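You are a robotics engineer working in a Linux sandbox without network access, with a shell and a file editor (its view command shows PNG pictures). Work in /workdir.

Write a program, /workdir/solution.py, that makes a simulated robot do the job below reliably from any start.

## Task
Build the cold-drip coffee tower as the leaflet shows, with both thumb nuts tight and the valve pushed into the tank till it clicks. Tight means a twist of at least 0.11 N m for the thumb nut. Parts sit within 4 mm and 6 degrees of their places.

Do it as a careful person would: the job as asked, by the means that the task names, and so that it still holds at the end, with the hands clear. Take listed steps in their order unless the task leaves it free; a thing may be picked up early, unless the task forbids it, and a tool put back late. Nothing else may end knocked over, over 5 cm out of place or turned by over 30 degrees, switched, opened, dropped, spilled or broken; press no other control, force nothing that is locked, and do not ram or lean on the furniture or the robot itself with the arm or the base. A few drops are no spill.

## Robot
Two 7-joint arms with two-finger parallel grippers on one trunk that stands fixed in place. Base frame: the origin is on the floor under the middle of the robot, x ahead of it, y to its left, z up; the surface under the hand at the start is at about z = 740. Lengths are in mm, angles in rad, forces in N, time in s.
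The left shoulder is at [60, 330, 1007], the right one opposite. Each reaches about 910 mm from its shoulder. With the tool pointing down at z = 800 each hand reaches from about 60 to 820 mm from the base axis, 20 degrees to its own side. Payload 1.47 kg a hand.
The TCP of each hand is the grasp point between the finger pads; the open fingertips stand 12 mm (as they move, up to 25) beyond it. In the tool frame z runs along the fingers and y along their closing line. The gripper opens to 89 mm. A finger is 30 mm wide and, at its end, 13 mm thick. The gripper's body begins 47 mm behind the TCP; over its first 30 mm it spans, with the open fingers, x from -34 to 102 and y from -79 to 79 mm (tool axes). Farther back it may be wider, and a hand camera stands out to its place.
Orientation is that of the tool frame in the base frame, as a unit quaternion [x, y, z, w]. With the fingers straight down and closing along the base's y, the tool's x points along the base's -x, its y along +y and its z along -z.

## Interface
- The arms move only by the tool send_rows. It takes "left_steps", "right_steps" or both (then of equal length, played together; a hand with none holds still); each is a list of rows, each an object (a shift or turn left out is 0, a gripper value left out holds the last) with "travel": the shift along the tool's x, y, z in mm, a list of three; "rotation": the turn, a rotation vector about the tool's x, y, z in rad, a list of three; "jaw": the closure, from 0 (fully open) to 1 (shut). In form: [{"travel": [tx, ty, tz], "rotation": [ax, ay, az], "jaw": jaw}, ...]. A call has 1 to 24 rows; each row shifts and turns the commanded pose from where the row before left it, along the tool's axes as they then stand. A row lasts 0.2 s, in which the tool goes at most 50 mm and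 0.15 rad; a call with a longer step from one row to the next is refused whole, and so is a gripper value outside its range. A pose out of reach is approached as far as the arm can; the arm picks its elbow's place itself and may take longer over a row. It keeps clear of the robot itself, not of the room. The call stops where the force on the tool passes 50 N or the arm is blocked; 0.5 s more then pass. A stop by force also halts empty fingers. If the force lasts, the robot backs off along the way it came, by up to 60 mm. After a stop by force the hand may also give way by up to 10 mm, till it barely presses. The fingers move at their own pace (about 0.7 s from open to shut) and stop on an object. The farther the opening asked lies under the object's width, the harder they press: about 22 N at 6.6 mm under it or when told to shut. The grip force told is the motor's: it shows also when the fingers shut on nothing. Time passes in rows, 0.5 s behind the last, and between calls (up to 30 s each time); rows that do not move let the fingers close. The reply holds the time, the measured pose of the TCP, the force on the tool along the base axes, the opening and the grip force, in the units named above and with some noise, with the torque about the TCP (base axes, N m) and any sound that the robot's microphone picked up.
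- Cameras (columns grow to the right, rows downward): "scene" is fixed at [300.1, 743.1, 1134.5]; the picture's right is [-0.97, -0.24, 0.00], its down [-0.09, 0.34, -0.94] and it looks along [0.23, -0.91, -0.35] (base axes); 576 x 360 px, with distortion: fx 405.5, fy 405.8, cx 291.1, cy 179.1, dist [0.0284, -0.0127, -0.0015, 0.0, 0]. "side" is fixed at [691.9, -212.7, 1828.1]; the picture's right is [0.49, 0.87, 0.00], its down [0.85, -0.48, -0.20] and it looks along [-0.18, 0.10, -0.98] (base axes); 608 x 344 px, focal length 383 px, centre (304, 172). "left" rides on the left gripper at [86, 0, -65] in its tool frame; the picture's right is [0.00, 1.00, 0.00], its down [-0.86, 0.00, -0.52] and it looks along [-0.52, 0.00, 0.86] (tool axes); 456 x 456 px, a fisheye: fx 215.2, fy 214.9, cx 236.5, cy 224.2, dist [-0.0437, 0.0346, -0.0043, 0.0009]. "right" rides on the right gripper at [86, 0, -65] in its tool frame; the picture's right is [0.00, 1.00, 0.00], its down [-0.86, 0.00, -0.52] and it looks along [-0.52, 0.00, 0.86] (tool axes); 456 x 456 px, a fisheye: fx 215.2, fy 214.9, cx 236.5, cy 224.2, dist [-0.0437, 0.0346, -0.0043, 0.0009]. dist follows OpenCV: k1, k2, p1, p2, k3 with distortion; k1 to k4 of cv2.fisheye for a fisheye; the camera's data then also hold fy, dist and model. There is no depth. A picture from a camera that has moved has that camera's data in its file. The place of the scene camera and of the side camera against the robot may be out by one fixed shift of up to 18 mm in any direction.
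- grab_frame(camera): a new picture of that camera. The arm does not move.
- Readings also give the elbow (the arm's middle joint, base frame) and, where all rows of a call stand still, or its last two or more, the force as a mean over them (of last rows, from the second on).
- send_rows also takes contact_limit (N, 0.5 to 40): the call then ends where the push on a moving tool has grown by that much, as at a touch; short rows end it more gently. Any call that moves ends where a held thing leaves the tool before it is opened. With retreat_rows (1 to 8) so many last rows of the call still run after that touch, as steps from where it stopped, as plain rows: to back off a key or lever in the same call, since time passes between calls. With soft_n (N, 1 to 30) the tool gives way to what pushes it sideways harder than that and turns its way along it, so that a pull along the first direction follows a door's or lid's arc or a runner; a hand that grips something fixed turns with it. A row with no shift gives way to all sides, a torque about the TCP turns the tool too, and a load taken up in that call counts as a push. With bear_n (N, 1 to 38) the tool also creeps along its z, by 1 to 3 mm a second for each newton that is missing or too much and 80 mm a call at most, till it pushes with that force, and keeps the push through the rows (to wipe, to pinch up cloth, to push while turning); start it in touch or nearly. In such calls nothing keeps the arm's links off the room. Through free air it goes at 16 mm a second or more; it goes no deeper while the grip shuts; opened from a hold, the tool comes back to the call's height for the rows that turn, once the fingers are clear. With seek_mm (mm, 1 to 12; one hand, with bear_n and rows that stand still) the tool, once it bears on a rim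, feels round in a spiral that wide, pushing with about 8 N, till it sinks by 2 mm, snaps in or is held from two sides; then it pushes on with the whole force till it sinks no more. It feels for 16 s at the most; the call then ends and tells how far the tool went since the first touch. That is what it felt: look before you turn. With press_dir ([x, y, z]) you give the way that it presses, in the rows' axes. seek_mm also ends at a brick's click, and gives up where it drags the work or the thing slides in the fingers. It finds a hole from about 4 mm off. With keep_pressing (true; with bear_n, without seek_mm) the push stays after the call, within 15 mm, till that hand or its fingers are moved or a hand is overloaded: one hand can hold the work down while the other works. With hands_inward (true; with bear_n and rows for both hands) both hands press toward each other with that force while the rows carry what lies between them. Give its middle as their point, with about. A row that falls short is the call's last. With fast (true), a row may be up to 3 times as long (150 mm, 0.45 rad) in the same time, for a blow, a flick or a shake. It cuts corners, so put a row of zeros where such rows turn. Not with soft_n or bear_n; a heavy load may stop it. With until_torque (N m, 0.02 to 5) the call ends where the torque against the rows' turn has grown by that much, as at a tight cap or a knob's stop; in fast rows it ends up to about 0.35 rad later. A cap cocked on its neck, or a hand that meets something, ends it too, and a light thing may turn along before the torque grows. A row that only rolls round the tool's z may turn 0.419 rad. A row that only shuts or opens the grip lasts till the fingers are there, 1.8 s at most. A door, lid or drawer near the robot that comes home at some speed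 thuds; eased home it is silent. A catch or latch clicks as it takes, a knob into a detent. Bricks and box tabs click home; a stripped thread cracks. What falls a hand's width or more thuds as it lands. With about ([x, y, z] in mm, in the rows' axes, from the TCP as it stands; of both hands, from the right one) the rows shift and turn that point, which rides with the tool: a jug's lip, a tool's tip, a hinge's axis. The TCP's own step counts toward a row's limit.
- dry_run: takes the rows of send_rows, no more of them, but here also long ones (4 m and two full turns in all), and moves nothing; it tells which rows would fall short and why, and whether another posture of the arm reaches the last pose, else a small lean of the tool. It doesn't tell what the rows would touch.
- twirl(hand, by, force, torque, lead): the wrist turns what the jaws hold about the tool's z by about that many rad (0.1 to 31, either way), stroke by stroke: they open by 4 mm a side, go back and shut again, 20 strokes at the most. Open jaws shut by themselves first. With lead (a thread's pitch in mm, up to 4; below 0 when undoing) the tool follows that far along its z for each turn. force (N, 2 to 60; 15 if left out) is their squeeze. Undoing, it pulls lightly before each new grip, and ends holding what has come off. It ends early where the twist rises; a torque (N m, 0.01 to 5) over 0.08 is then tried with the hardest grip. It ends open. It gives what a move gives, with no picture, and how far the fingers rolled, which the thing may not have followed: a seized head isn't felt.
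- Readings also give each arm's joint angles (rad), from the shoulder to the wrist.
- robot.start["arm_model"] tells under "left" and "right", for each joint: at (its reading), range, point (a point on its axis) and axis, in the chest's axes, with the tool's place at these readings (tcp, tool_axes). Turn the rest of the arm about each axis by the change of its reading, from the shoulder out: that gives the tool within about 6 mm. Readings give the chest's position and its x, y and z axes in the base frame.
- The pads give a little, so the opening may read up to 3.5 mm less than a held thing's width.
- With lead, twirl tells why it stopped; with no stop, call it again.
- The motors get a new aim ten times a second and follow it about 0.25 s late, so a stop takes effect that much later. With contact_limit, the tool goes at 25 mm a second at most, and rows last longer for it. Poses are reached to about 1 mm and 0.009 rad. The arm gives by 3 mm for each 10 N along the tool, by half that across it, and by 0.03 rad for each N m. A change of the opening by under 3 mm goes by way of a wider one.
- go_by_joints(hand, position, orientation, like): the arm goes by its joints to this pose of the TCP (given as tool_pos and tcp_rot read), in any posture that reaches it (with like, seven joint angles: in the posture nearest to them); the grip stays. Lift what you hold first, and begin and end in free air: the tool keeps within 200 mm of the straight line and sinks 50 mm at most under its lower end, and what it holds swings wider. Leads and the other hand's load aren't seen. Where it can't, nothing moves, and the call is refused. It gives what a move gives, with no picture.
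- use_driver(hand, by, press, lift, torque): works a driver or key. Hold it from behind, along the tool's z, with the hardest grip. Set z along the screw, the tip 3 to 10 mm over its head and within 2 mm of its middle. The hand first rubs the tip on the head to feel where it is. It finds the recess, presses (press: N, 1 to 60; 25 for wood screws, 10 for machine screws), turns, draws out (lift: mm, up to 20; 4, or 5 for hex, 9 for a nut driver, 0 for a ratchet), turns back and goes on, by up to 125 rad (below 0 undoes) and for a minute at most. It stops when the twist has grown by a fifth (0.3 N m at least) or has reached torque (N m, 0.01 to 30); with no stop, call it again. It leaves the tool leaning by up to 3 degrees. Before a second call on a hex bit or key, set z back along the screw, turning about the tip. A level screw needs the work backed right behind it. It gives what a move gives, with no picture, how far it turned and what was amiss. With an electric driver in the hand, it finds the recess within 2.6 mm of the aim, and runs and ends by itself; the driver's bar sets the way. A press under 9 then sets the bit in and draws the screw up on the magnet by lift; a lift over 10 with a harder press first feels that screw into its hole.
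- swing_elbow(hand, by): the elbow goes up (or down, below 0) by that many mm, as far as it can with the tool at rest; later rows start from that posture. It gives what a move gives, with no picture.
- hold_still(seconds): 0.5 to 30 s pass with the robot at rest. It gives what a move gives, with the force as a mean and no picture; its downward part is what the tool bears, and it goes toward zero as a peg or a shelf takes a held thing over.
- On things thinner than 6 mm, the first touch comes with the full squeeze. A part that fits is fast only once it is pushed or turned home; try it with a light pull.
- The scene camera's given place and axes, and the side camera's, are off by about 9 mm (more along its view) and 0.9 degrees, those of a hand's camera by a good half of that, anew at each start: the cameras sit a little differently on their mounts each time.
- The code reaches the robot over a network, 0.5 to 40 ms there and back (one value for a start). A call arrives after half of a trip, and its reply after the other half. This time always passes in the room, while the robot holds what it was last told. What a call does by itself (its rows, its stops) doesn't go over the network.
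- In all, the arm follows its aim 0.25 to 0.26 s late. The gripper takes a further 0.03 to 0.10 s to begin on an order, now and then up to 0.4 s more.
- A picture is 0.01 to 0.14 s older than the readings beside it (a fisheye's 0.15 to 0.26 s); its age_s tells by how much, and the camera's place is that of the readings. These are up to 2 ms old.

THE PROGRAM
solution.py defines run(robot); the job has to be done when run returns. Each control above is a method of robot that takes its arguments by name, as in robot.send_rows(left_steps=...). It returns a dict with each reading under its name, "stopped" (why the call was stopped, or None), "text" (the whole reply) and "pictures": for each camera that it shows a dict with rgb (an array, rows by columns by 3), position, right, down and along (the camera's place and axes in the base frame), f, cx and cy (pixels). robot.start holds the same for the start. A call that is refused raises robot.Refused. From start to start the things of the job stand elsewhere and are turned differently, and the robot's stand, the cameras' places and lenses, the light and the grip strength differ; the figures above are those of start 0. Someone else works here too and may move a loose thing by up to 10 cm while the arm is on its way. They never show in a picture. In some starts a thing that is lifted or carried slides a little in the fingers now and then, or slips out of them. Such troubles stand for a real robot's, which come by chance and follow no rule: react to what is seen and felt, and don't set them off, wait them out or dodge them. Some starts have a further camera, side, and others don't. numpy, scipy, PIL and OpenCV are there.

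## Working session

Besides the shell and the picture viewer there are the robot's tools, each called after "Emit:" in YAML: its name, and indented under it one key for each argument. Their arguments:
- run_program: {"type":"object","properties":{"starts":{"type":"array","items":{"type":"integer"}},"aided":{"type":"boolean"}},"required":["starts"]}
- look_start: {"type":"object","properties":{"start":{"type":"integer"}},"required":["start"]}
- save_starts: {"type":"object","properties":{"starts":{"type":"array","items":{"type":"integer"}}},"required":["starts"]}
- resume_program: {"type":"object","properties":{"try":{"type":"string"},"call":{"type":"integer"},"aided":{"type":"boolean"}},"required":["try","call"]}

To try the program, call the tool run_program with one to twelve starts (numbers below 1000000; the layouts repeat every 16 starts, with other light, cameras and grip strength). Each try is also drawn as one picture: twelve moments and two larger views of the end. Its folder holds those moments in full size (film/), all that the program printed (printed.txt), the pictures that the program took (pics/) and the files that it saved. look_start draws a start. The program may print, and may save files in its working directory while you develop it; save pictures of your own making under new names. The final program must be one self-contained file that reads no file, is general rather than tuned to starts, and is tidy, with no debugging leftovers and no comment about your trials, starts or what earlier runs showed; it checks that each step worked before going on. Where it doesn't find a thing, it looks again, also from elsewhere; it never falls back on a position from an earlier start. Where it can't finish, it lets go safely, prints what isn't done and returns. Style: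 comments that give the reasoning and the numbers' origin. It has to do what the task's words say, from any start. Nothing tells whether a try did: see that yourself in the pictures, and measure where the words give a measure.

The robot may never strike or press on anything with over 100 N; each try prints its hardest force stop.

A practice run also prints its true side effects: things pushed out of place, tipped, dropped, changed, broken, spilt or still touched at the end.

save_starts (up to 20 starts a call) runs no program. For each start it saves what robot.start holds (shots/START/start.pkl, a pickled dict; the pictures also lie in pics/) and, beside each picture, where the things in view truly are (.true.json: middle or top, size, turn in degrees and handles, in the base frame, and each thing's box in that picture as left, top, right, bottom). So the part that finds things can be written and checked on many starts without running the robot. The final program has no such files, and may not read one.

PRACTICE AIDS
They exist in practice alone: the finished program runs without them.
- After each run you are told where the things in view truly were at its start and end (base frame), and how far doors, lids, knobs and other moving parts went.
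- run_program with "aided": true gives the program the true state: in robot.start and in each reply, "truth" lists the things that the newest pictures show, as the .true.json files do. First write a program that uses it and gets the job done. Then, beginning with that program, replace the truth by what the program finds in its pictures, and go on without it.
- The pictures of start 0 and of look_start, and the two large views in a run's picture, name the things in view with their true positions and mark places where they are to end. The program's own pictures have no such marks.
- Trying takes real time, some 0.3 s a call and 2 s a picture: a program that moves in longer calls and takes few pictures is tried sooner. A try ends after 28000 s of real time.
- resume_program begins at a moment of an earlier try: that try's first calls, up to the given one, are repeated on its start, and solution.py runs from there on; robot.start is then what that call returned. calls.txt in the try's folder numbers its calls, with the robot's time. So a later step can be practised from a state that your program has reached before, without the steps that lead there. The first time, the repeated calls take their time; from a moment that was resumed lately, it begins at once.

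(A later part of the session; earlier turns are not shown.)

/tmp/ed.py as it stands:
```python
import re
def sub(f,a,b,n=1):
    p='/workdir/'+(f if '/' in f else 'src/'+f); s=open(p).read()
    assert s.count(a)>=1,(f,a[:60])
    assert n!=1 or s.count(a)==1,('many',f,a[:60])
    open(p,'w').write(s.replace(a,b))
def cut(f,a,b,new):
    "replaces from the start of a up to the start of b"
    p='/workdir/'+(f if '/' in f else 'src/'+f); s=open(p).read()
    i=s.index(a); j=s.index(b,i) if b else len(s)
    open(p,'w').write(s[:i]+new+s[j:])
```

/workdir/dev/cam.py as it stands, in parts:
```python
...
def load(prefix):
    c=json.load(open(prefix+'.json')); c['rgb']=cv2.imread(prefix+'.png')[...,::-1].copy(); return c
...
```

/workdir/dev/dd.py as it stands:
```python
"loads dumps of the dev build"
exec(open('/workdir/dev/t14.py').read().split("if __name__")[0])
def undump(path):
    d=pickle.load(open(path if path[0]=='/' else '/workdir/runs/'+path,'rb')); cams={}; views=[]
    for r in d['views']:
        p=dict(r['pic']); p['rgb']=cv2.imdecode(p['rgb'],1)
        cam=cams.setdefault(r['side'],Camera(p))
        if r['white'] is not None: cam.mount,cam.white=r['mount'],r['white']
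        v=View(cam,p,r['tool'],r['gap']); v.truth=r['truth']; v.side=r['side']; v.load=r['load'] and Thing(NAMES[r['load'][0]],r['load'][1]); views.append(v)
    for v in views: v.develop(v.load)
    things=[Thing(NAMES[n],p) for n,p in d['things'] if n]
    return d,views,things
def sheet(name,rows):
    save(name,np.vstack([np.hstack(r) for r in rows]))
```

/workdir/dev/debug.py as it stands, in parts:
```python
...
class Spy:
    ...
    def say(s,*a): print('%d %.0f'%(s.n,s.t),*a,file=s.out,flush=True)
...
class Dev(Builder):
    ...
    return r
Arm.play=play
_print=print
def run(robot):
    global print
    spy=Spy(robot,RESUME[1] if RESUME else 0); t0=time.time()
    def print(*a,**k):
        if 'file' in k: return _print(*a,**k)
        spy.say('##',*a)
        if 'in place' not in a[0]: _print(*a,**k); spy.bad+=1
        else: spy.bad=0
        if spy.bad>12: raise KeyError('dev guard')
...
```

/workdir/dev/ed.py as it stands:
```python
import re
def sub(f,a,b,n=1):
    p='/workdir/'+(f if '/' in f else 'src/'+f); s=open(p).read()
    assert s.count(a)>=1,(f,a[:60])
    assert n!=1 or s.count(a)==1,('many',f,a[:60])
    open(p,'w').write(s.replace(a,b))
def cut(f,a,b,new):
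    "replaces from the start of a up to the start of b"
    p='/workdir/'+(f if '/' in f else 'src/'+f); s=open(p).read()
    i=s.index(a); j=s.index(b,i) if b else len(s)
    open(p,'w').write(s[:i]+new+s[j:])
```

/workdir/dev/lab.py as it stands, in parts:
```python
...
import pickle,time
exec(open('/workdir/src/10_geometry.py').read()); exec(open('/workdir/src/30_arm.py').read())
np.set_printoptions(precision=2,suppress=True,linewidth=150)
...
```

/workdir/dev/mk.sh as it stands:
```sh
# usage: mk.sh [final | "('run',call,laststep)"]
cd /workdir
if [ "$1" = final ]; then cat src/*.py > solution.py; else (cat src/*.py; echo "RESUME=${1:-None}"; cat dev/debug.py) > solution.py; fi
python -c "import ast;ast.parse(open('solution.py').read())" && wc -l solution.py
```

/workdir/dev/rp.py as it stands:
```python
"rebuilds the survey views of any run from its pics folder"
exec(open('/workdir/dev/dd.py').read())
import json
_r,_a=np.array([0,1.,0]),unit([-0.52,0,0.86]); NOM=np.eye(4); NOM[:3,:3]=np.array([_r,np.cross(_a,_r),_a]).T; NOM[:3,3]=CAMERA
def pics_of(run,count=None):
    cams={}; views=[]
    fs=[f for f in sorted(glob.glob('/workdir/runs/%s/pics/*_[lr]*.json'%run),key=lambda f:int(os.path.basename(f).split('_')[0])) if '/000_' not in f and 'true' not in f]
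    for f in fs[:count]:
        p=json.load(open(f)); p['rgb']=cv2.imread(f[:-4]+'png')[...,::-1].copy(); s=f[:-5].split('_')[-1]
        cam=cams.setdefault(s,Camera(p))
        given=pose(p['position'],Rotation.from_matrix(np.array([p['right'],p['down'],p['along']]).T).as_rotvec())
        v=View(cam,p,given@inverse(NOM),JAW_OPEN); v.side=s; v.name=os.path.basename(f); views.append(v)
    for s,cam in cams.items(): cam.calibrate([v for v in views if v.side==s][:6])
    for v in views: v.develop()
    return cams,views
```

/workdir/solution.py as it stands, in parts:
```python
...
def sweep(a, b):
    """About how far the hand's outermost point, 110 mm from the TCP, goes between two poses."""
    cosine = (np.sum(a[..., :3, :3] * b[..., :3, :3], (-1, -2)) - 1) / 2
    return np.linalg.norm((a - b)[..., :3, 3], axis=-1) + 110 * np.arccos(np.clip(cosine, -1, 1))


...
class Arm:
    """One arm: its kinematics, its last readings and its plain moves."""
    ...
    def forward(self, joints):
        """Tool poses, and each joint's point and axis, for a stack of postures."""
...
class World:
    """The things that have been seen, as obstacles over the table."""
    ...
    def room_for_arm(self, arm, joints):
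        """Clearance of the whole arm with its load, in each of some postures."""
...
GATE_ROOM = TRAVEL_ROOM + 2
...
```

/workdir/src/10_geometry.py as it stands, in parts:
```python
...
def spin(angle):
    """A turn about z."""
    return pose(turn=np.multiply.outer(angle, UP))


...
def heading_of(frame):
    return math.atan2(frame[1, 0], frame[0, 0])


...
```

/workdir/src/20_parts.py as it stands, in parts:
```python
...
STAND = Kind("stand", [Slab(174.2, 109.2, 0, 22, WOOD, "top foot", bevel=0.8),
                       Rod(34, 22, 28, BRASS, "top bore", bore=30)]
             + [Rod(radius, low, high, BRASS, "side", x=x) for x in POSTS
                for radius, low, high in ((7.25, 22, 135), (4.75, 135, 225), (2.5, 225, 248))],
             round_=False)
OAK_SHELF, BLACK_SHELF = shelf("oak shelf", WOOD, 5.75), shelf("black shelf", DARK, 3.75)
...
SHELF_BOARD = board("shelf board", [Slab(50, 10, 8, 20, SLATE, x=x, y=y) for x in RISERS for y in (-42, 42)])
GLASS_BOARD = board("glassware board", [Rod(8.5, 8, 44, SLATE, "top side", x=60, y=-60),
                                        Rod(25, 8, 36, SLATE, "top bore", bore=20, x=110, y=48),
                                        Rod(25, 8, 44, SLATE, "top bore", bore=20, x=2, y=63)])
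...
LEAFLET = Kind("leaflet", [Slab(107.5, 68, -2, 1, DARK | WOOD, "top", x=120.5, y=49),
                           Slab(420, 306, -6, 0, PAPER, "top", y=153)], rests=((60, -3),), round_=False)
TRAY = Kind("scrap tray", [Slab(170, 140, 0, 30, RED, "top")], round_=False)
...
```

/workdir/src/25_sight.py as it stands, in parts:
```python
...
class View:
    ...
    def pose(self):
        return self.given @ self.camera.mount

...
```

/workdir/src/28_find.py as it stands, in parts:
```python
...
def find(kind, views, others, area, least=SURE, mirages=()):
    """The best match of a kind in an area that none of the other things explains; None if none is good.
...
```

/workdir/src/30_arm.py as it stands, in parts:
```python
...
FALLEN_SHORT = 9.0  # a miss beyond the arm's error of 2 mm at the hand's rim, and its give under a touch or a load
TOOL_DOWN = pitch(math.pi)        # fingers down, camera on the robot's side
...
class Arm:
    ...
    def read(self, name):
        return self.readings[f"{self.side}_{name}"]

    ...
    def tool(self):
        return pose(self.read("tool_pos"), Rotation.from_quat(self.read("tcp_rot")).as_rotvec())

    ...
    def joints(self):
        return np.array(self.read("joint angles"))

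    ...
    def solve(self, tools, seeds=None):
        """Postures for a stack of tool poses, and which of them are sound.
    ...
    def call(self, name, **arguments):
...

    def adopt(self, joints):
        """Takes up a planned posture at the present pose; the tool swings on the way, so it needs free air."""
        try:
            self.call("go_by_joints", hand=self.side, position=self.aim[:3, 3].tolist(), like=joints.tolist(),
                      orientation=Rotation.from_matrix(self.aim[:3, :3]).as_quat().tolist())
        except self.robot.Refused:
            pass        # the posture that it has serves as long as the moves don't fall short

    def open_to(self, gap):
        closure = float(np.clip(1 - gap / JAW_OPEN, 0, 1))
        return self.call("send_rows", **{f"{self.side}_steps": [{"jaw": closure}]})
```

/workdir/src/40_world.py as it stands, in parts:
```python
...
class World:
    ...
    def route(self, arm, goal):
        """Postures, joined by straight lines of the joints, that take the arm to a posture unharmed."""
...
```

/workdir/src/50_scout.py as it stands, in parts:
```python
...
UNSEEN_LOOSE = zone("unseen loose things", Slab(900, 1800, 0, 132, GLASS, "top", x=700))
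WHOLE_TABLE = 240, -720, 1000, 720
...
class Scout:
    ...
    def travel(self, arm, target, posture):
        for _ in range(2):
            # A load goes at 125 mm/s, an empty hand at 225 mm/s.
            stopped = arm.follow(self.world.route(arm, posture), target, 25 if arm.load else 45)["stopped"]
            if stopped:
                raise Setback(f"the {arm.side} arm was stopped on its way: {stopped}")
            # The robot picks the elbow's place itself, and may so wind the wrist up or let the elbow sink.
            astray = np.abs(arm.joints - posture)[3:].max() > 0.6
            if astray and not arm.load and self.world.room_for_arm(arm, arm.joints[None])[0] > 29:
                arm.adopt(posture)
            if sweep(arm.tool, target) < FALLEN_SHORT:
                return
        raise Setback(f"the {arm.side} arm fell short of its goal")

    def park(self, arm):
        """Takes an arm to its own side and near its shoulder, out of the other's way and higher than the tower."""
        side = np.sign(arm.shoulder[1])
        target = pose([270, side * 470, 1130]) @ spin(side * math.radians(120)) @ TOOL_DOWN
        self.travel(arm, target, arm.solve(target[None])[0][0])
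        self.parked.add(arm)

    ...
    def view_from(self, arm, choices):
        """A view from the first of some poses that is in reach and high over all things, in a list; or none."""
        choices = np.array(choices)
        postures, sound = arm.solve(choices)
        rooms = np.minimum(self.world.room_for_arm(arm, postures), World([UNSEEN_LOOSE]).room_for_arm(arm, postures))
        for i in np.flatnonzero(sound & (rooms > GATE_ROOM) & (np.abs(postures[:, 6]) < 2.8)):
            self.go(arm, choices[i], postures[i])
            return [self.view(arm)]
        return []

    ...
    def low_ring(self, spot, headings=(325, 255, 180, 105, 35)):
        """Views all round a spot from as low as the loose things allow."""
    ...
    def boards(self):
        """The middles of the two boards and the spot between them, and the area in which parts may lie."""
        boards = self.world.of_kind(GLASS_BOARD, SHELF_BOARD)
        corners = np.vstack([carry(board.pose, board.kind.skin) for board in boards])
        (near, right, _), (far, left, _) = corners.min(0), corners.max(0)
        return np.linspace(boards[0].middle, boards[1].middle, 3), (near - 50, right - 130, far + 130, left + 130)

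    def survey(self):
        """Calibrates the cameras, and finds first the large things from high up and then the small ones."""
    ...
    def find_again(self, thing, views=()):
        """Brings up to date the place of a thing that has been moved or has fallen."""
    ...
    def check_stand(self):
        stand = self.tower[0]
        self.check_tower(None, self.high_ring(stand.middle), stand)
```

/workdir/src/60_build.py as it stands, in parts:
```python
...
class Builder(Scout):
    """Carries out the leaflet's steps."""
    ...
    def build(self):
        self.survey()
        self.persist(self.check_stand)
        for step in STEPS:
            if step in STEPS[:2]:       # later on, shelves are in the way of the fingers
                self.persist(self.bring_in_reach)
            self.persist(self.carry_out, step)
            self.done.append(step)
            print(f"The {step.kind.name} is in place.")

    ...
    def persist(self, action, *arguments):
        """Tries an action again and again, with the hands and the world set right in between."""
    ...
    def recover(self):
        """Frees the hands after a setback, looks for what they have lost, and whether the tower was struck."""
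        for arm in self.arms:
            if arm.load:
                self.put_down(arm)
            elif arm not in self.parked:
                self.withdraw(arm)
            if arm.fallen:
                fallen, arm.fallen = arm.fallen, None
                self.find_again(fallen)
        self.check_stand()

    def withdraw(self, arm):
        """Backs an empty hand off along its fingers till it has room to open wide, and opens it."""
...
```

View /workdir/runs/034_start106/film.png

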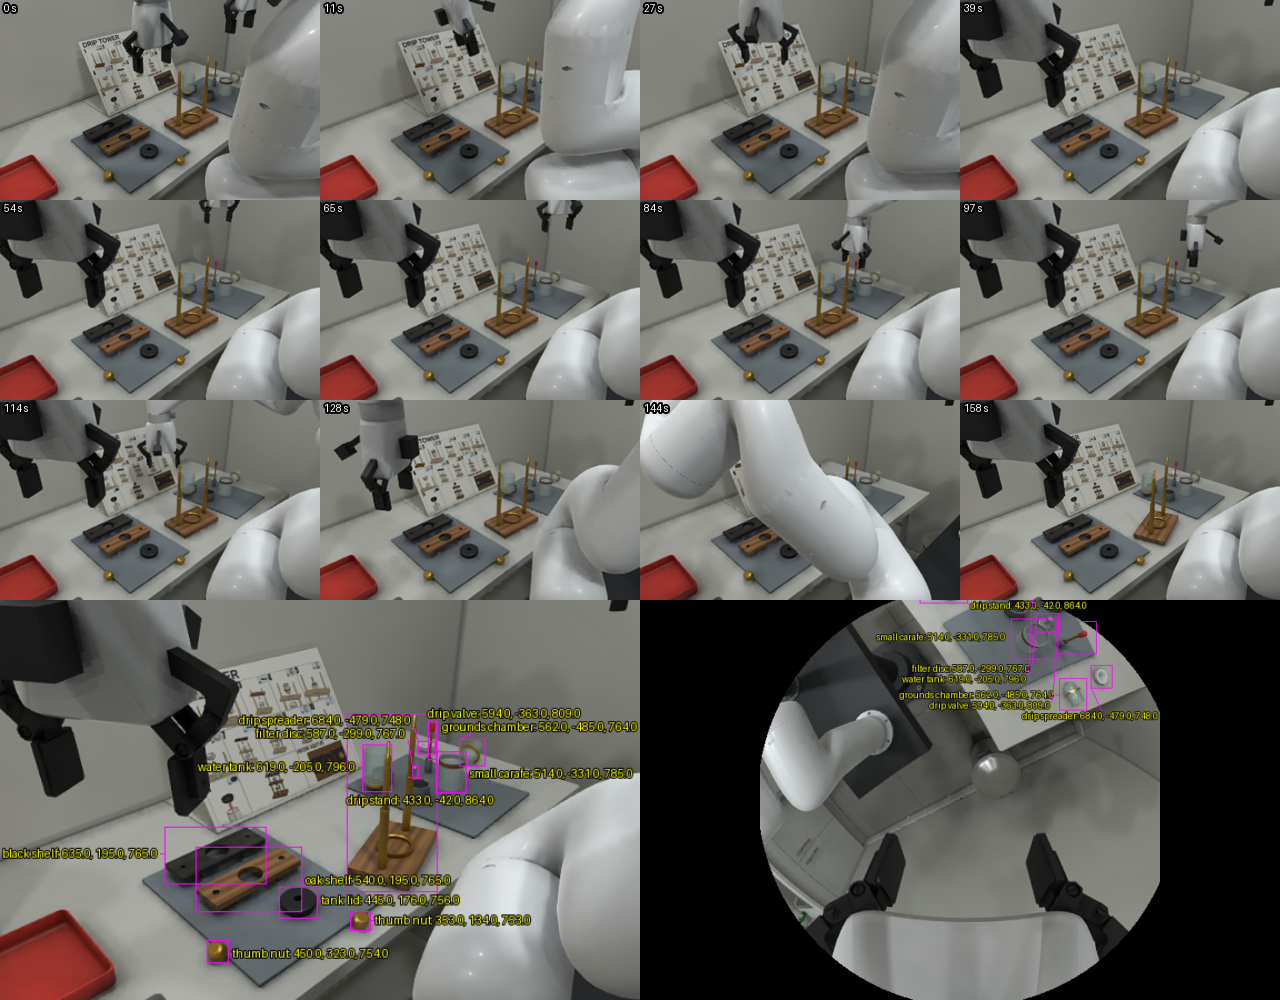

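```bash
cd /workdir; ls runs/034_start106/film; cat dev/pl.py; for f in 095 099 102; do python -c "
import json;p=json.load(open('runs/034_start106/pics/${f}_left.json'));print({k:p[k] for k in ('position','along','right')})"; done; grep -h astray runs/03[013]*/log.txt | wc -l;  grep -h astray runs/03[013]*/log.txt | awk '{print $NF}' | sort -n | tail; grep -h -A1 -B1 astray runs/0*/log.txt | awk '$3=="astray" && $NF>6' | cut -c1-200 | tail -20
```

```text
00_0s.png
01_11s.png
02_27s.png
03_39s.png
04_54s.png
05_65s.png
06_84s.png
07_97s.png
08_114s.png
09_128s.png
10_144s.png
11_158s.png
"offline planning helpers"
exec(open("/workdir/dev/g6.py").read().rsplit("if __name__",1)[0])
def scene(path):
    st0=pickle.load(open('/workdir/shots/0/start.pkl','rb'))
    class R: start=st0; Refused=ValueError
    b=Builder(R); st=pickle.load(open('/workdir/runs/'+path,'rb'))
    b.world.things=[Thing(NAMES[n],p) for n,p in st['things']]; b.tower=[b.world.things[i] for i in st['tower']]; b.done=list(STEPS[:st['done']]); b.world.front=st['front']
    return b
def show(v):
    if not v: return 'none'
    h=v.hold; return '%s slant %.0f roll %.0f hold %s cost %.1f merit %.1f stretch %.0f q %s'%(v.arm.side,math.degrees(math.atan2(-h[0,2],-h[2,2])),math.degrees(math.asin(h[1,2])),h[:3,3],v.cost,v.merit,v.arm.stretch(v.tool),v.loaded_posture)
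{'position': [444.3, 294.2, 973.9], 'along': [0.3236, -0.4037, -0.8557], 'right': [0.7812, 0.6243, 0.0008]}
{'position': [593.3, 303.0, 974.4], 'along': [-0.2695, -0.4414, -0.8559], 'right': [0.8521, -0.5233, 0.0016]}
{'position': [650.4, 154.2, 974.6], 'along': [-0.4986, 0.1476, -0.8541], 'right': [-0.279, -0.9603, -0.0031]}
64
2.6
2.6
3.4
3.6
184.1
286.3
287.9
318.3
346.9
381.6
721 1406     astray right [ 1.18  0.35 -0.47  2.36 -0.52 -0.64  0.29] [ 0.79  0.79  0.01  2.24 -0.29 -0.98  0.03] 148.2
724 1440     astray right [ 1.09  0.78 -0.35  2.24 -0.39 -1.01  0.33] [ 0.79  0.79  0.01  2.24 -0.29 -0.98  0.03] 17.2
425 910     astray right [ 0.67  0.81  0.17  1.08 -0.18  1.27  0.19] [ 0.59 -0.06  0.    1.9  -0.    1.3   0.07] 286.9
717 965     astray right [0.47 0.83 0.14 1.34 0.02 0.67 2.12] [ 0.51  1.16 -0.05  0.78  0.23  0.92  1.95] 80.9
759 1384     astray left [ 0.64  0.3  -0.13  2.16 -0.45 -0.68  0.32] [ 0.95  0.52 -0.03  1.94  0.21 -0.63 -0.12] 155.2
568 1275     astray right [ 0.87  0.24  0.15  2.05 -0.55  0.84  2.15] [ 0.52 -0.11  0.02  1.7   0.    1.55  1.59] 364.1
467 950     astray left [ 0.46  0.37 -0.2   1.72 -0.05  0.94  1.57] [ 0.49  0.55 -0.05  1.08  0.03  1.51  2.01] 206.4
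322 567     astray left [ 0.21  0.49  0.29  1.56 -0.18  1.12  0.  ] [ 0.7   0.67 -0.02  0.91  0.01  1.56  0.69] 263.3
688 1416     astray left [ 0.36  0.26 -0.02  1.84  0.25  0.96 -1.2 ] [ 0.64  0.41  0.02  1.11  0.09  1.37 -0.4 ] 305.9
452 888     astray left [-0.06  0.21  0.02  2.3   0.56  0.87  0.55] [ 0.84  0.45 -0.    1.23  0.    1.46  0.05] 653.1
389 674     astray left [ 0.25  0.92  0.18  1.16 -0.18  1.07 -0.39] [ 0.65  0.64 -0.02  0.96  0.01  1.54  0.78] 409.0
930 1587     astray left [ 0.49  0.39 -0.36  2.3  -0.54  0.07 -1.75] [ 0.84  0.56 -0.02  2.15 -2.14  0.95  2.77] 531.3
1042 1908     astray left [ 1.16  0.58 -0.13  1.42 -1.22  1.23  1.81] [ 1.27  0.84 -0.16  1.09 -1.26  1.31  1.88] 117.0
432 734     astray left [ 0.1   0.17 -0.33  2.41  0.77  0.87  0.74] [ 0.67  0.14 -0.01  1.67  0.    1.34  1.44] 501.3
125 249     astray right [-0.19  0.71  0.35  1.32 -0.26  1.15 -1.46] [ 0.38  0.38  0.04  1.63 -0.02  1.13 -1.67] 287.9
211 406     astray right [-0.24  0.23  0.23  2.1  -0.07  0.82 -0.76] [ 0.46  0.28  0.01  1.66 -0.    1.2  -0.31] 286.3
595 905     astray right [ 0.48  0.79  0.32  1.29 -0.3   1.11 -1.21] [ 0.32  0.47  0.04  1.21 -0.02  1.46 -1.48] 318.3
925 1925     astray right [ 0.24  0.45  0.02  1.37 -0.01  1.31  1.03] [ 0.41  0.1  -0.01  1.61  0.    1.44  0.93] 184.1
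428 736     astray left [ 0.61  0.47 -0.54  2.03  0.35  0.73  0.64] [ 0.6   0.07 -0.01  1.75  0.    1.32  1.12] 381.6
356 612     astray right [ 0.35  0.62  0.49  1.6  -0.4   1.04  2.45] [ 0.31 -0.06  0.01  1.9   0.    1.29  2.16] 346.9
```

View /workdir/runs/034_start106/film/10_144s.png

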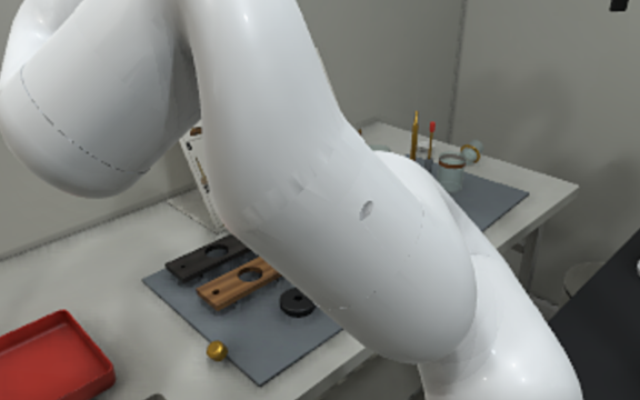

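```bash
cd /workdir; cat > /tmp/r3.py <<'E'
exec(open('/workdir/dev/rp.py').read())
cams,views=pics_of('034_start106')
st0=pickle.load(open('/workdir/shots/0/start.pkl','rb'))
class R: start=st0; Refused=ValueError
b=Builder(R); large=[]
print(st0['arm_model']['left']['range'])
for k in GLASS_BOARD, SHELF_BOARD, STAND, OAK_SHELF, BLACK_SHELF, LEAFLET, TRAY:
    th=find(k,views[:12],large,WHOLE_TABLE); large+=[th] if th else []
    print(k.name,th and th.middle)
b.world.things=large; spots,area=b.boards(); b.world.front=area[0]+50; print(spots)
arm=b.arms[0]
def go(arm,t,q):
    way=b.world.route(arm,q); print('go',t[:3,3],'%.0f'%math.degrees(heading_of(t)),'way',way.round(2).tolist()); b.readings[arm.side+'_joint angles']=q
b.go=go; b.view=lambda arm:None
t=pose([270,470,1130])@spin(math.radians(120))@TOOL_DOWN; b.readings['left_joint angles']=arm.solve(t[None])[0][0]
b.low_ring(spots[2])
E
export OMP_NUM_THREADS=1; timeout 200 python /tmp/r3.py
```

```text
[[-3.05433, 3.05433], [-2.02458, 2.05949], [-3.05433, 3.05433], [-0.05236, 3.15905], [-3.05433, 3.05433], [-1.65806, 3.10669], [-3.05433, 3.05433]]
glassware board [ 531.35 -304.04  762.  ]
shelf board [525.64 195.43 750.  ]
stand [468.52 -51.33 864.  ]
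oak shelf [540.69 195.75 765.5 ]
black shelf [635.77 196.04 765.5 ]
leaflet [802.24 -68.1  871.85]
scrap tray [584.08 509.35 755.  ]
[[ 531.35 -304.04  762.  ]
 [ 528.5   -54.3   756.  ]
 [ 525.64  195.43  750.  ]]
go [498.03 229.68 910.  ] 129 way [[-0.35, -0.74, -0.14, 2.18, -0.09, 1.69, -1.51], [0.23, 0.0, 0.0, 2.21, -0.0, 0.93, 2.47]]
go [548.39 233.1  910.  ] 59 way [[0.23, 0.0, 0.0, 2.21, -0.0, 0.93, 2.47], [0.21, 0.15, -0.02, 2.03, 0.0, 0.96, 1.22]]
go [567.91 183.21 910.  ] -16 way [[0.21, 0.15, -0.02, 2.03, 0.0, 0.96, 1.22], [0.28, 0.25, -0.0, 1.9, -0.0, 1.0, 0.0]]
go [524.78 151.44 910.  ] -91 way [[0.28, 0.25, -0.0, 1.9, -0.0, 1.0, 0.0], [0.35, 0.15, 0.02, 2.03, -0.0, 0.96, -1.22]]
go [484.01 181.19 910.  ] -161 way [[0.35, 0.15, 0.02, 2.03, -0.0, 0.96, -1.22], [0.34, 0.0, -0.0, 2.21, -0.0, 0.93, -2.47]]
```

```bash
cd /workdir; python - <<'E'
exec(open('/workdir/dev/ed.py').read())
sub('dev/debug.py','''Arm.play=play
''','''Arm.play=play
_adopt=Arm.adopt
def adopt(s,joints):
    q=s.joints; T=s.forward(np.linspace(q,joints,21))[0]; d=(T-T[0])[:,:3,3]; _adopt(s,joints)
    s.robot.say('    swing',np.array2string(q,precision=2),np.array2string(joints,precision=2),'mid',d[10],'sweep %.0f'%sweep(T,T[0]).max(),'end',(s.tool-T[0])[:3,3],np.array2string(s.joints,precision=2))
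Arm.adopt=adopt
''')
E
bash dev/mk.sh; cat >> solution.py <<'E'
def _stop(s): raise KeyError('end of survey')
Dev.check_stand=_stop
E
```

```text
2335 solution.py
```

Emit:
run_program:
  starts: [106]
  aided: true

```text
start 106: the program ran to its end; ended at 154 s after 90 calls; force stops 0; side effects: none; picture: runs/035_start106/film.png
truly, at the start (base frame, mm): drip stand middle [468.0, -52.0, 864.0], turned 86.0 degrees; small carafe middle [514.0, -331.0, 785.0], turned 174.0 degrees; oak shelf middle [540.0, 195.0, 765.0], turned -90.0 degrees; grounds chamber middle [562.0, -485.0, 764.0], turned 28.0 degrees; filter disc middle [587.0, -299.0, 767.0], turned 99.0 degrees; drip spreader middle [684.0, -479.0, 748.0], turned 49.0 degrees; black shelf middle [635.0, 195.0, 765.0], turned -90.0 degrees; water tank middle [619.0, -205.0, 796.0], turned -28.0 degrees; tank lid middle [445.0, 176.0, 756.0], turned 69.0 degrees; thumb nut middle [450.0, 323.0, 754.0], turned -173.0 degrees; thumb nut middle [353.0, 134.0, 753.0], turned 69.0 degrees; drip valve middle [594.0, -363.0, 809.0], turned -87.0 degrees; shelf board middle [525.0, 195.0, 750.0], turned -90.0 degrees; glassware board middle [530.0, -306.0, 762.0], turned -87.0 degrees
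truly, at the end (base frame, mm): drip stand middle [464.0, -48.0, 864.0], turned 90.0 degrees; small carafe middle [514.0, -331.0, 785.0], turned 174.0 degrees; oak shelf middle [540.0, 195.0, 765.0], turned -90.0 degrees; grounds chamber middle [562.0, -485.0, 764.0], turned 28.0 degrees; filter disc middle [587.0, -299.0, 767.0], turned 99.0 degrees; drip spreader middle [684.0, -479.0, 748.0], turned 49.0 degrees; black shelf middle [635.0, 195.0, 765.0], turned -90.0 degrees; water tank middle [619.0, -205.0, 796.0], turned -28.0 degrees; tank lid middle [445.0, 176.0, 756.0], turned 69.0 degrees; thumb nut middle [450.0, 323.0, 754.0], turned -173.0 degrees; thumb nut middle [353.0, 134.0, 753.0], turned 69.0 degrees; drip valve middle [594.0, -363.0, 809.0], turned -87.0 degrees; shelf board middle [525.0, 195.0, 750.0], turned -90.0 degrees; scrap tray middle [585.0, 510.0, 755.0], turned -90.0 degrees; tower leaflet middle [819.0, -69.0, 873.0], turned -89.0 degrees
Traceback (most recent call last):
  File "solution.py", line 2332, in run
    else: b.build()
          ~~~~~~~^^
  File "solution.py", line 1809, in build
    self.persist(self.check_stand)
    ~~~~~~~~~~~~^^^^^^^^^^^^^^^^^^
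  File "solution.py", line 1830, in persist
    return action(*arguments)
  File "solution.py", line 2336, in _stop
    def _stop(s): raise KeyError('end of survey')
                  ^^^^^^^^^^^^^^^^^^^^^^^^^^^^^^^
KeyError: 'end of survey'
```

```bash
cd /workdir; cut -c1-260 runs/035_start106/log.txt | head -40
```

```text
24 40     adopt
24 40     swing [ 1.03 -1.24 -0.57  2.09 -0.65  2.13 -0.61] [-0.35 -0.74 -0.14  2.18 -0.09  1.69 -1.51] mid [-32.4 -19.   28.8] sweep 54 end [-0.3  0.7 -0.9] [-0.32 -0.74 -0.15  2.18 -0.1   1.69 -1.49]
65 111     astray right [-0.04  0.72  0.93  1.47 -0.59  1.24 -0.27] [ 0.61  0.53  0.02  1.49 -0.01  1.13 -0.6 ] 2.2
70 121     adopt
70 121     swing [-0.49  0.78  1.32  1.75 -0.79  1.27 -1.94] [ 0.48  0.31  0.06  1.81 -0.02  1.02 -2.44] mid [-33.6   2.5 -66.1] sweep 95 end [-0.6  0.7  0.5] [ 0.42  0.32  0.12  1.8  -0.04  1.02 -2.42]
81 142     astray left [-0.74  0.53  1.18  1.88 -0.54  1.12  0.38] [ 0.27  0.24  0.    1.91  0.    0.99 -0.  ] 2.1
85 148     adopt
85 148     swing [-0.89  0.7   1.48  1.98 -0.76  1.2  -0.7 ] [ 0.34  0.15  0.02  2.03 -0.    0.96 -1.22] mid [-38.1  -1.3 -82.1] sweep 117 end [-0.6 -0.1 -0.7] [ 0.29  0.15  0.07  2.03 -0.01  0.96 -1.22]
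90 154 survey glassware board [ 532. -303.  762.] err [ 1.6  2.7 -0. ] tilt 0/0 yaw -0.0
90 154 survey shelf board [524. 200. 750.] err [-0.6  5.  -0. ] tilt 0/0 yaw 0.4
90 154 survey stand [467. -50. 864.] err [ 2.5 -2.2 -0. ] tilt 0/0 yaw -4.0
90 154 survey oak shelf [539. 198. 765.] err [-0.9  2.7  0.5] tilt 0/0 yaw 0.1
90 154 survey black shelf [634. 198. 765.] err [-0.6  2.8  0.5] tilt 0/0 yaw 0.2
90 154 survey leaflet [801. -67. 871.] err [-17.7   1.5  -1.9] tilt 60/0 yaw 0.4
90 154 survey scrap tray [583. 508. 755.] err [-2.1 -1.7 -0. ] tilt 0/0 yaw 0.2
90 154 survey drip valve [ 594. -363.  809.] err [-0.3  0.   0.2] tilt 0/0
90 154 survey thumb nut [354. 134. 753.] err [1.1 0.1 0.4] tilt 23/21
90 154 survey thumb nut [450. 320. 757.] err [ 0.2 -3.5  3.1] tilt 0/30
90 154 survey grounds chamber [ 563. -486.  764.] err [ 0.5 -1.3  0.3] tilt 72/72
90 154 survey carafe [ 514. -331.  786.] err [-0.5 -0.1  0.5] tilt 0/0
90 154 survey water tank [ 619. -204.  797.] err [0.5 0.7 0.7] tilt 0/0
90 154 survey tank lid [446. 176. 757.] err [0.8 0.1 0.6] tilt 0/0
90 154 survey drip spreader [ 685. -480.  749.] err [ 1.4 -0.7  0.6] tilt 0/0
90 154 survey filter disc [ 587. -299.  767.] err [ 0.2  0.4 -0. ] tilt 0/0
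90 154 Traceback (most recent call last):
  File "solution.py", line 2332, in run
    else: b.build()
          ~~~~~~~^^
  File "solution.py", line 1809, in build
    self.persist(self.check_stand)
    ~~~~~~~~~~~~^^^^^^^^^^^^^^^^^^
  File "solution.py", line 1830, in persist
    return action(*arguments)
  File "solution.py", line 2336, in _stop
    def _stop(s): raise KeyError('end of survey')
                  ^^^^^^^^^^^^^^^^^^^^^^^^^^^^^^^
KeyError: 'end of survey'
```

```bash
cd /workdir; python - <<'E'
exec(open('/workdir/dev/ed.py').read())
cut('30_arm.py','    def adopt(self','    def open_to','''    def astray(self, joints):
        """Whether the arm has another posture than one planned for the same pose of the tool."""
        return np.abs(self.joints - joints)[2:].max() > 0.6

    def raise_elbow(self, joints):
        """Brings the elbow up to its height in a planned posture, with the tool at rest."""
        now, planned = self.forward(np.array([self.joints, joints]))[1][:, 3, 2]
        if planned > now + 10:
            self.call("swing_elbow", hand=self.side, by=float(planned - now))

    def adopt(self, joints):
        """Takes up a planned posture at the present pose; the tool swings on the way, so it needs free air."""
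        try:
            self.call("go_by_joints", hand=self.side, position=self.aim[:3, 3].tolist(), like=joints.tolist(),
                      orientation=Rotation.from_matrix(self.aim[:3, :3]).as_quat().tolist())
        except self.robot.Refused:
            pass        # the posture that it has serves as long as the moves don't fall short
        if sweep(self.tool, self.aim) > FALLEN_SHORT:
            self.aim = self.tool

''')
cut('50_scout.py','            astray = np.abs','            if sweep(arm.tool, target)','''            if arm.astray(posture):
                arm.raise_elbow(posture)
            if arm.astray(posture) and not arm.load and self.room_aloft(arm, np.linspace(arm.joints, posture)).min() > 29:
                arm.adopt(posture)
''')
sub('50_scout.py','''    def park(self, arm):''','''    def room_aloft(self, arm, postures):
        """An arm's clearance in some postures, from the known things and from loose ones anywhere on the table."""
        return np.minimum(self.world.room_for_arm(arm, postures), World([UNSEEN_LOOSE]).room_for_arm(arm, postures))

    def park(self, arm):''')
sub('50_scout.py','''        rooms = np.minimum(self.world.room_for_arm(arm, postures), World([UNSEEN_LOOSE]).room_for_arm(arm, postures))
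        for i in np.flatnonzero(sound & (rooms > GATE_ROOM) & (np.abs(postures[:, 6]) < 2.8)):''','''        for i in np.flatnonzero(sound & (self.room_aloft(arm, postures) > GATE_ROOM) & (np.abs(postures[:, 6]) < 2.8)):''')
sub('dev/debug.py','''Arm.adopt=adopt
''','''Arm.adopt=adopt
_raise=Arm.raise_elbow
def raise_elbow(s,joints):
    q=s.joints; T=s.tool; e=s.read('elbow'); t=s.robot.t; _raise(s,joints)
    s.robot.say('    elbow',s.side,np.array2string(q,precision=2),np.array2string(joints,precision=2),'->',np.array2string(s.joints,precision=2),e[2],s.read('elbow')[2],'plan %.0f'%s.forward(joints[None])[1][0,3,2],'tool',(s.tool-T)[:3,3],'%.1f s'%(s.robot.t-t),'LOAD' if s.load else '')
Arm.raise_elbow=raise_elbow
''')
E
bash dev/mk.sh; cat >> solution.py <<'E'
def _stop(s): raise KeyError('end of survey')
Dev.check_stand=_stop
E
```

```text
2356 solution.py
```

Emit:
run_program:
  starts: [106,103]
  aided: true

```text
start 106: the program ran to its end; ended at 153 s after 90 calls; force stops 0; side effects: none; picture: runs/036_start106/film.png
truly, at the start (base frame, mm): drip stand middle [468.0, -52.0, 864.0], turned 86.0 degrees; small carafe middle [514.0, -331.0, 785.0], turned 174.0 degrees; oak shelf middle [540.0, 195.0, 765.0], turned -90.0 degrees; grounds chamber middle [562.0, -485.0, 764.0], turned 28.0 degrees; filter disc middle [587.0, -299.0, 767.0], turned 99.0 degrees; drip spreader middle [684.0, -479.0, 748.0], turned 49.0 degrees; black shelf middle [635.0, 195.0, 765.0], turned -90.0 degrees; water tank middle [619.0, -205.0, 796.0], turned -28.0 degrees; tank lid middle [445.0, 176.0, 756.0], turned 69.0 degrees; thumb nut middle [450.0, 323.0, 754.0], turned -173.0 degrees; thumb nut middle [353.0, 134.0, 753.0], turned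 69.0 degrees; drip valve middle [594.0, -363.0, 809.0], turned -87.0 degrees; shelf board middle [525.0, 195.0, 750.0], turned -90.0 degrees; glassware board middle [530.0, -306.0, 762.0], turned -87.0 degrees
truly, at the end (base frame, mm): drip stand middle [468.0, -52.0, 864.0], turned 86.0 degrees; small carafe middle [514.0, -331.0, 785.0], turned 174.0 degrees; oak shelf middle [540.0, 195.0, 765.0], turned -90.0 degrees; grounds chamber middle [562.0, -485.0, 764.0], turned 28.0 degrees; filter disc middle [587.0, -299.0, 767.0], turned 99.0 degrees; drip spreader middle [684.0, -479.0, 748.0], turned 49.0 degrees; black shelf middle [635.0, 195.0, 765.0], turned -90.0 degrees; water tank middle [619.0, -205.0, 796.0], turned -28.0 degrees; tank lid middle [445.0, 176.0, 756.0], turned 69.0 degrees; thumb nut middle [450.0, 323.0, 754.0], turned -173.0 degrees; thumb nut middle [353.0, 134.0, 753.0], turned 69.0 degrees; drip valve middle [594.0, -363.0, 809.0], turned -87.0 degrees; shelf board middle [525.0, 195.0, 750.0], turned -90.0 degrees; scrap tray middle [585.0, 510.0, 755.0], turned -90.0 degrees; tower leaflet middle [819.0, -69.0, 873.0], turned -89.0 degrees
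Traceback (most recent call last):
  File "solution.py", line 2353, in run
    else: b.build()
          ~~~~~~~^^
  File "solution.py", line 1825, in build
    self.persist(self.check_stand)
    ~~~~~~~~~~~~^^^^^^^^^^^^^^^^^^
  File "solution.py", line 1846, in persist
    return action(*arguments)
  File "solution.py", line 2357, in _stop
    def _stop(s): raise KeyError('end of survey')
                  ^^^^^^^^^^^^^^^^^^^^^^^^^^^^^^^
KeyError: 'end of survey'

start 103: the program ran to its end; ended at 148 s after 89 calls; force stops 0; side effects: none; picture: runs/036_start103/film.png
truly, at the start (base frame, mm): drip stand middle [701.0, -114.0, 864.0], turned 172.0 degrees; small carafe middle [556.0, -254.0, 785.0], turned 89.0 degrees; oak shelf middle [693.0, 177.0, 765.0], turned -90.0 degrees; grounds chamber middle [746.0, -488.0, 775.0], turned 45.0 degrees; filter disc middle [661.0, -341.0, 767.0], turned 116.0 degrees; drip spreader middle [578.0, -507.0, 748.0], turned 148.0 degrees; black shelf middle [788.0, 177.0, 765.0], turned -90.0 degrees; water tank middle [610.0, -427.0, 796.0], turned 164.0 degrees; tank lid middle [582.0, 192.0, 756.0], turned 149.0 degrees; thumb nut middle [709.0, 349.0, 749.0], turned 45.0 degrees; thumb nut middle [503.0, 203.0, 749.0], turned -164.0 degrees; drip valve middle [735.0, -395.0, 809.0], turned -90.0 degrees; shelf board middle [678.0, 177.0, 750.0], turned -90.0 degrees; glassware board middle [675.0, -335.0, 762.0], turned -90.0 degrees
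truly, at the end (base frame, mm): drip stand middle [701.0, -114.0, 864.0], turned 172.0 degrees; small carafe middle [556.0, -254.0, 785.0], turned 89.0 degrees; oak shelf middle [693.0, 177.0, 765.0], turned -90.0 degrees; grounds chamber middle [746.0, -488.0, 775.0], turned 45.0 degrees; filter disc middle [661.0, -341.0, 767.0], turned 116.0 degrees; drip spreader middle [578.0, -507.0, 748.0], turned 148.0 degrees; black shelf middle [788.0, 177.0, 765.0], turned -90.0 degrees; water tank middle [610.0, -427.0, 796.0], turned 164.0 degrees; tank lid middle [582.0, 192.0, 756.0], turned 149.0 degrees; thumb nut middle [709.0, 349.0, 749.0], turned 45.0 degrees; thumb nut middle [503.0, 203.0, 749.0], turned -164.0 degrees; drip valve middle [735.0, -395.0, 809.0], turned -90.0 degrees; shelf board middle [678.0, 177.0, 750.0], turned -90.0 degrees; scrap tray middle [735.0, 510.0, 755.0], turned -90.0 degrees; tower leaflet middle [971.0, -131.0, 873.0], turned -90.0 degrees
Traceback (most recent call last):
  File "solution.py", line 2353, in run
    else: b.build()
          ~~~~~~~^^
  File "solution.py", line 1825, in build
    self.persist(self.check_stand)
    ~~~~~~~~~~~~^^^^^^^^^^^^^^^^^^
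  File "solution.py", line 1846, in persist
    return action(*arguments)
  File "solution.py", line 2357, in _stop
    def _stop(s): raise KeyError('end of survey')
                  ^^^^^^^^^^^^^^^^^^^^^^^^^^^^^^^
KeyError: 'end of survey'
```

```bash
cd /workdir; grep -h -e elbow -e swing -e astray -e stand runs/036_start10[63]/log.txt | cut -c1-260 | head -50
```

```text
24 40     elbow left [ 1.01 -1.24 -0.57  2.1  -0.64  2.12 -0.62] [-0.35 -0.74 -0.14  2.18 -0.09  1.69 -1.51] -> [-0.17 -0.76 -0.24  2.18 -0.16  1.71 -1.41] 1145.9 1254.7 plan 1259 tool [ 0.   0.3 -0.5] 1.8 s 
83 142     elbow left [-0.18  0.85  0.84  1.2  -0.62  1.34 -0.95] [ 0.29  0.69  0.04  1.22 -0.03  1.23 -1.23] -> [ 0.02  0.74  0.46  1.22 -0.32  1.25 -1.08] 1171.4 1193.0 plan 1199 tool [ 0.2  0.3 -0.9] 1.2 s 
87 147     elbow left [-0.24  0.61  0.7   1.51 -0.41  1.17 -2.24] [ 0.23  0.5   0.08  1.53 -0.04  1.11 -2.46] -> [-0.02  0.53  0.4   1.52 -0.22  1.13 -2.35] 1223.9 1237.0 plan 1239 tool [-0.2  0.2  0.2] 1.0 s 
89 148 survey stand [ 702. -113.  864.] err [ 1.2  0.7 -0. ] tilt 0/0 yaw -0.7
    self.persist(self.check_stand)
24 40     elbow left [ 1.01 -1.23 -0.57  2.09 -0.64  2.12 -0.62] [-0.35 -0.74 -0.14  2.18 -0.09  1.69 -1.51] -> [-0.17 -0.75 -0.24  2.17 -0.16  1.71 -1.41] 1146.3 1258.1 plan 1259 tool [-0.2 -0.1  0.2] 1.8 s 
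38 63     elbow right [-0.29  0.08  0.69  1.71 -0.3   1.47 -1.18] [ 0.37  0.06  0.    1.71 -0.25  1.46 -1.22] -> [-0.29  0.08  0.69  1.71 -0.3   1.47 -1.18] 1295.8 1295.8 plan 1297 tool [0. 0. 0.] 0.0 s 
39 64     swing [-0.29  0.08  0.69  1.71 -0.3   1.47 -1.18] [ 0.37  0.06  0.    1.71 -0.25  1.46 -1.22] mid [-0.4  0.  -1.4] sweep 3 end [-0.6 -0.1  1. ] [ 0.24  0.06  0.15  1.71 -0.26  1.46 -1.21]
69 120     elbow right [-0.09  0.4   0.7   1.79 -0.29  1.05 -2.25] [ 0.47  0.31  0.06  1.81 -0.02  1.02 -2.44] -> [-0.09  0.4   0.7   1.79 -0.29  1.05 -2.25] 1260.7 1260.7 plan 1270 tool [0. 0. 0.] 0.0 s 
75 134     elbow left [-0.47 -0.01  0.69  2.22  0.01  0.93  2.47] [ 0.22 -0.01  0.    2.22  0.    0.93  2.47] -> [-0.47 -0.01  0.69  2.22  0.01  0.93  2.47] 1297.8 1297.8 plan 1300 tool [0. 0. 0.] 0.0 s 
78 138     elbow left [-0.54  0.2   0.76  2.03 -0.17  0.98  1.34] [ 0.21  0.15 -0.02  2.03  0.    0.96  1.22] -> [-0.54  0.2   0.76  2.03 -0.17  0.98  1.34] 1283.4 1283.4 plan 1289 tool [0. 0. 0.] 0.0 s 
82 144     elbow left [-0.58  0.4   0.96  1.89 -0.37  1.05  0.26] [ 0.28  0.24  0.    1.91  0.    0.99 -0.  ] -> [-0.37  0.31  0.72  1.9  -0.24  1.02  0.17] 1265.2 1277.1 plan 1279 tool [-1.   0.1  0.6] 1.1 s 
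85 148     elbow left [-0.52  0.24  0.94  2.03 -0.24  0.99 -1.04] [ 0.35  0.15  0.02  2.03 -0.    0.96 -1.22] -> [-0.52  0.24  0.94  2.03 -0.24  0.99 -1.04] 1284.5 1284.5 plan 1289 tool [0. 0. 0.] 0.0 s 
88 152     elbow left [-0.78 -0.03  1.11  2.23  0.04  0.92 -2.5 ] [ 0.34 -0.01 -0.    2.22  0.    0.93 -2.47] -> [-0.78 -0.03  1.11  2.23  0.04  0.92 -2.5 ] 1300.0 1300.0 plan 1300 tool [0. 0. 0.] 0.0 s 
90 153 survey stand [467. -52. 864.] err [-0.7 -0.  -0. ] tilt 0/0 yaw -0.0
    self.persist(self.check_stand)
```

```bash
cd /workdir; python - <<'E'
exec(open('/workdir/dev/ed.py').read())
cut('30_arm.py','    def astray(self','    def raise_elbow','')
sub('30_arm.py','''        """Brings the elbow up to its height in a planned posture, with the tool at rest."""''','''        """Brings an elbow that has sunk back up to its height in a planned posture, with the tool at rest."""''')
sub('30_arm.py','if planned > now + 10:','if planned > now + 20:')
cut('50_scout.py','            if arm.astray(posture):','            if sweep(arm.tool, target)','''            arm.raise_elbow(posture)
            astray = np.abs(arm.joints - posture)[3:].max() > 0.6
            if astray and not arm.load and self.room_aloft(arm, np.linspace(arm.joints, posture)).min() > 29:
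                arm.adopt(posture)
''')
sub('60_build.py','''        self.survey()
''','''        self.persist(self.survey)
''')
sub('60_build.py','''                self.find_again(fallen)
        self.check_stand()
''','''                self.find_again(fallen)
        if self.tower:
            self.check_stand()
''')
sub('dev/debug.py','''    s.robot.say('    elbow',''','''    if s.robot.t>t: s.robot.say('    elbow',''')
E
sed -n '/def travel/,/def room_aloft/p' src/50_scout.py; bash dev/mk.sh
```

```text
    def travel(self, arm, target, posture):
        for _ in range(2):
            # A load goes at 125 mm/s, an empty hand at 225 mm/s.
            stopped = arm.follow(self.world.route(arm, posture), target, 25 if arm.load else 45)["stopped"]
            if stopped:
                raise Setback(f"the {arm.side} arm was stopped on its way: {stopped}")
            # The robot picks the elbow's place itself, and may so wind the wrist up or let the elbow sink.
            arm.raise_elbow(posture)
            astray = np.abs(arm.joints - posture)[3:].max() > 0.6
            if astray and not arm.load and self.room_aloft(arm, np.linspace(arm.joints, posture)).min() > 29:
                arm.adopt(posture)
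            if sweep(arm.tool, target) < FALLEN_SHORT:
                return
        raise Setback(f"the {arm.side} arm fell short of its goal")

    def room_aloft(self, arm, postures):
2353 solution.py
```

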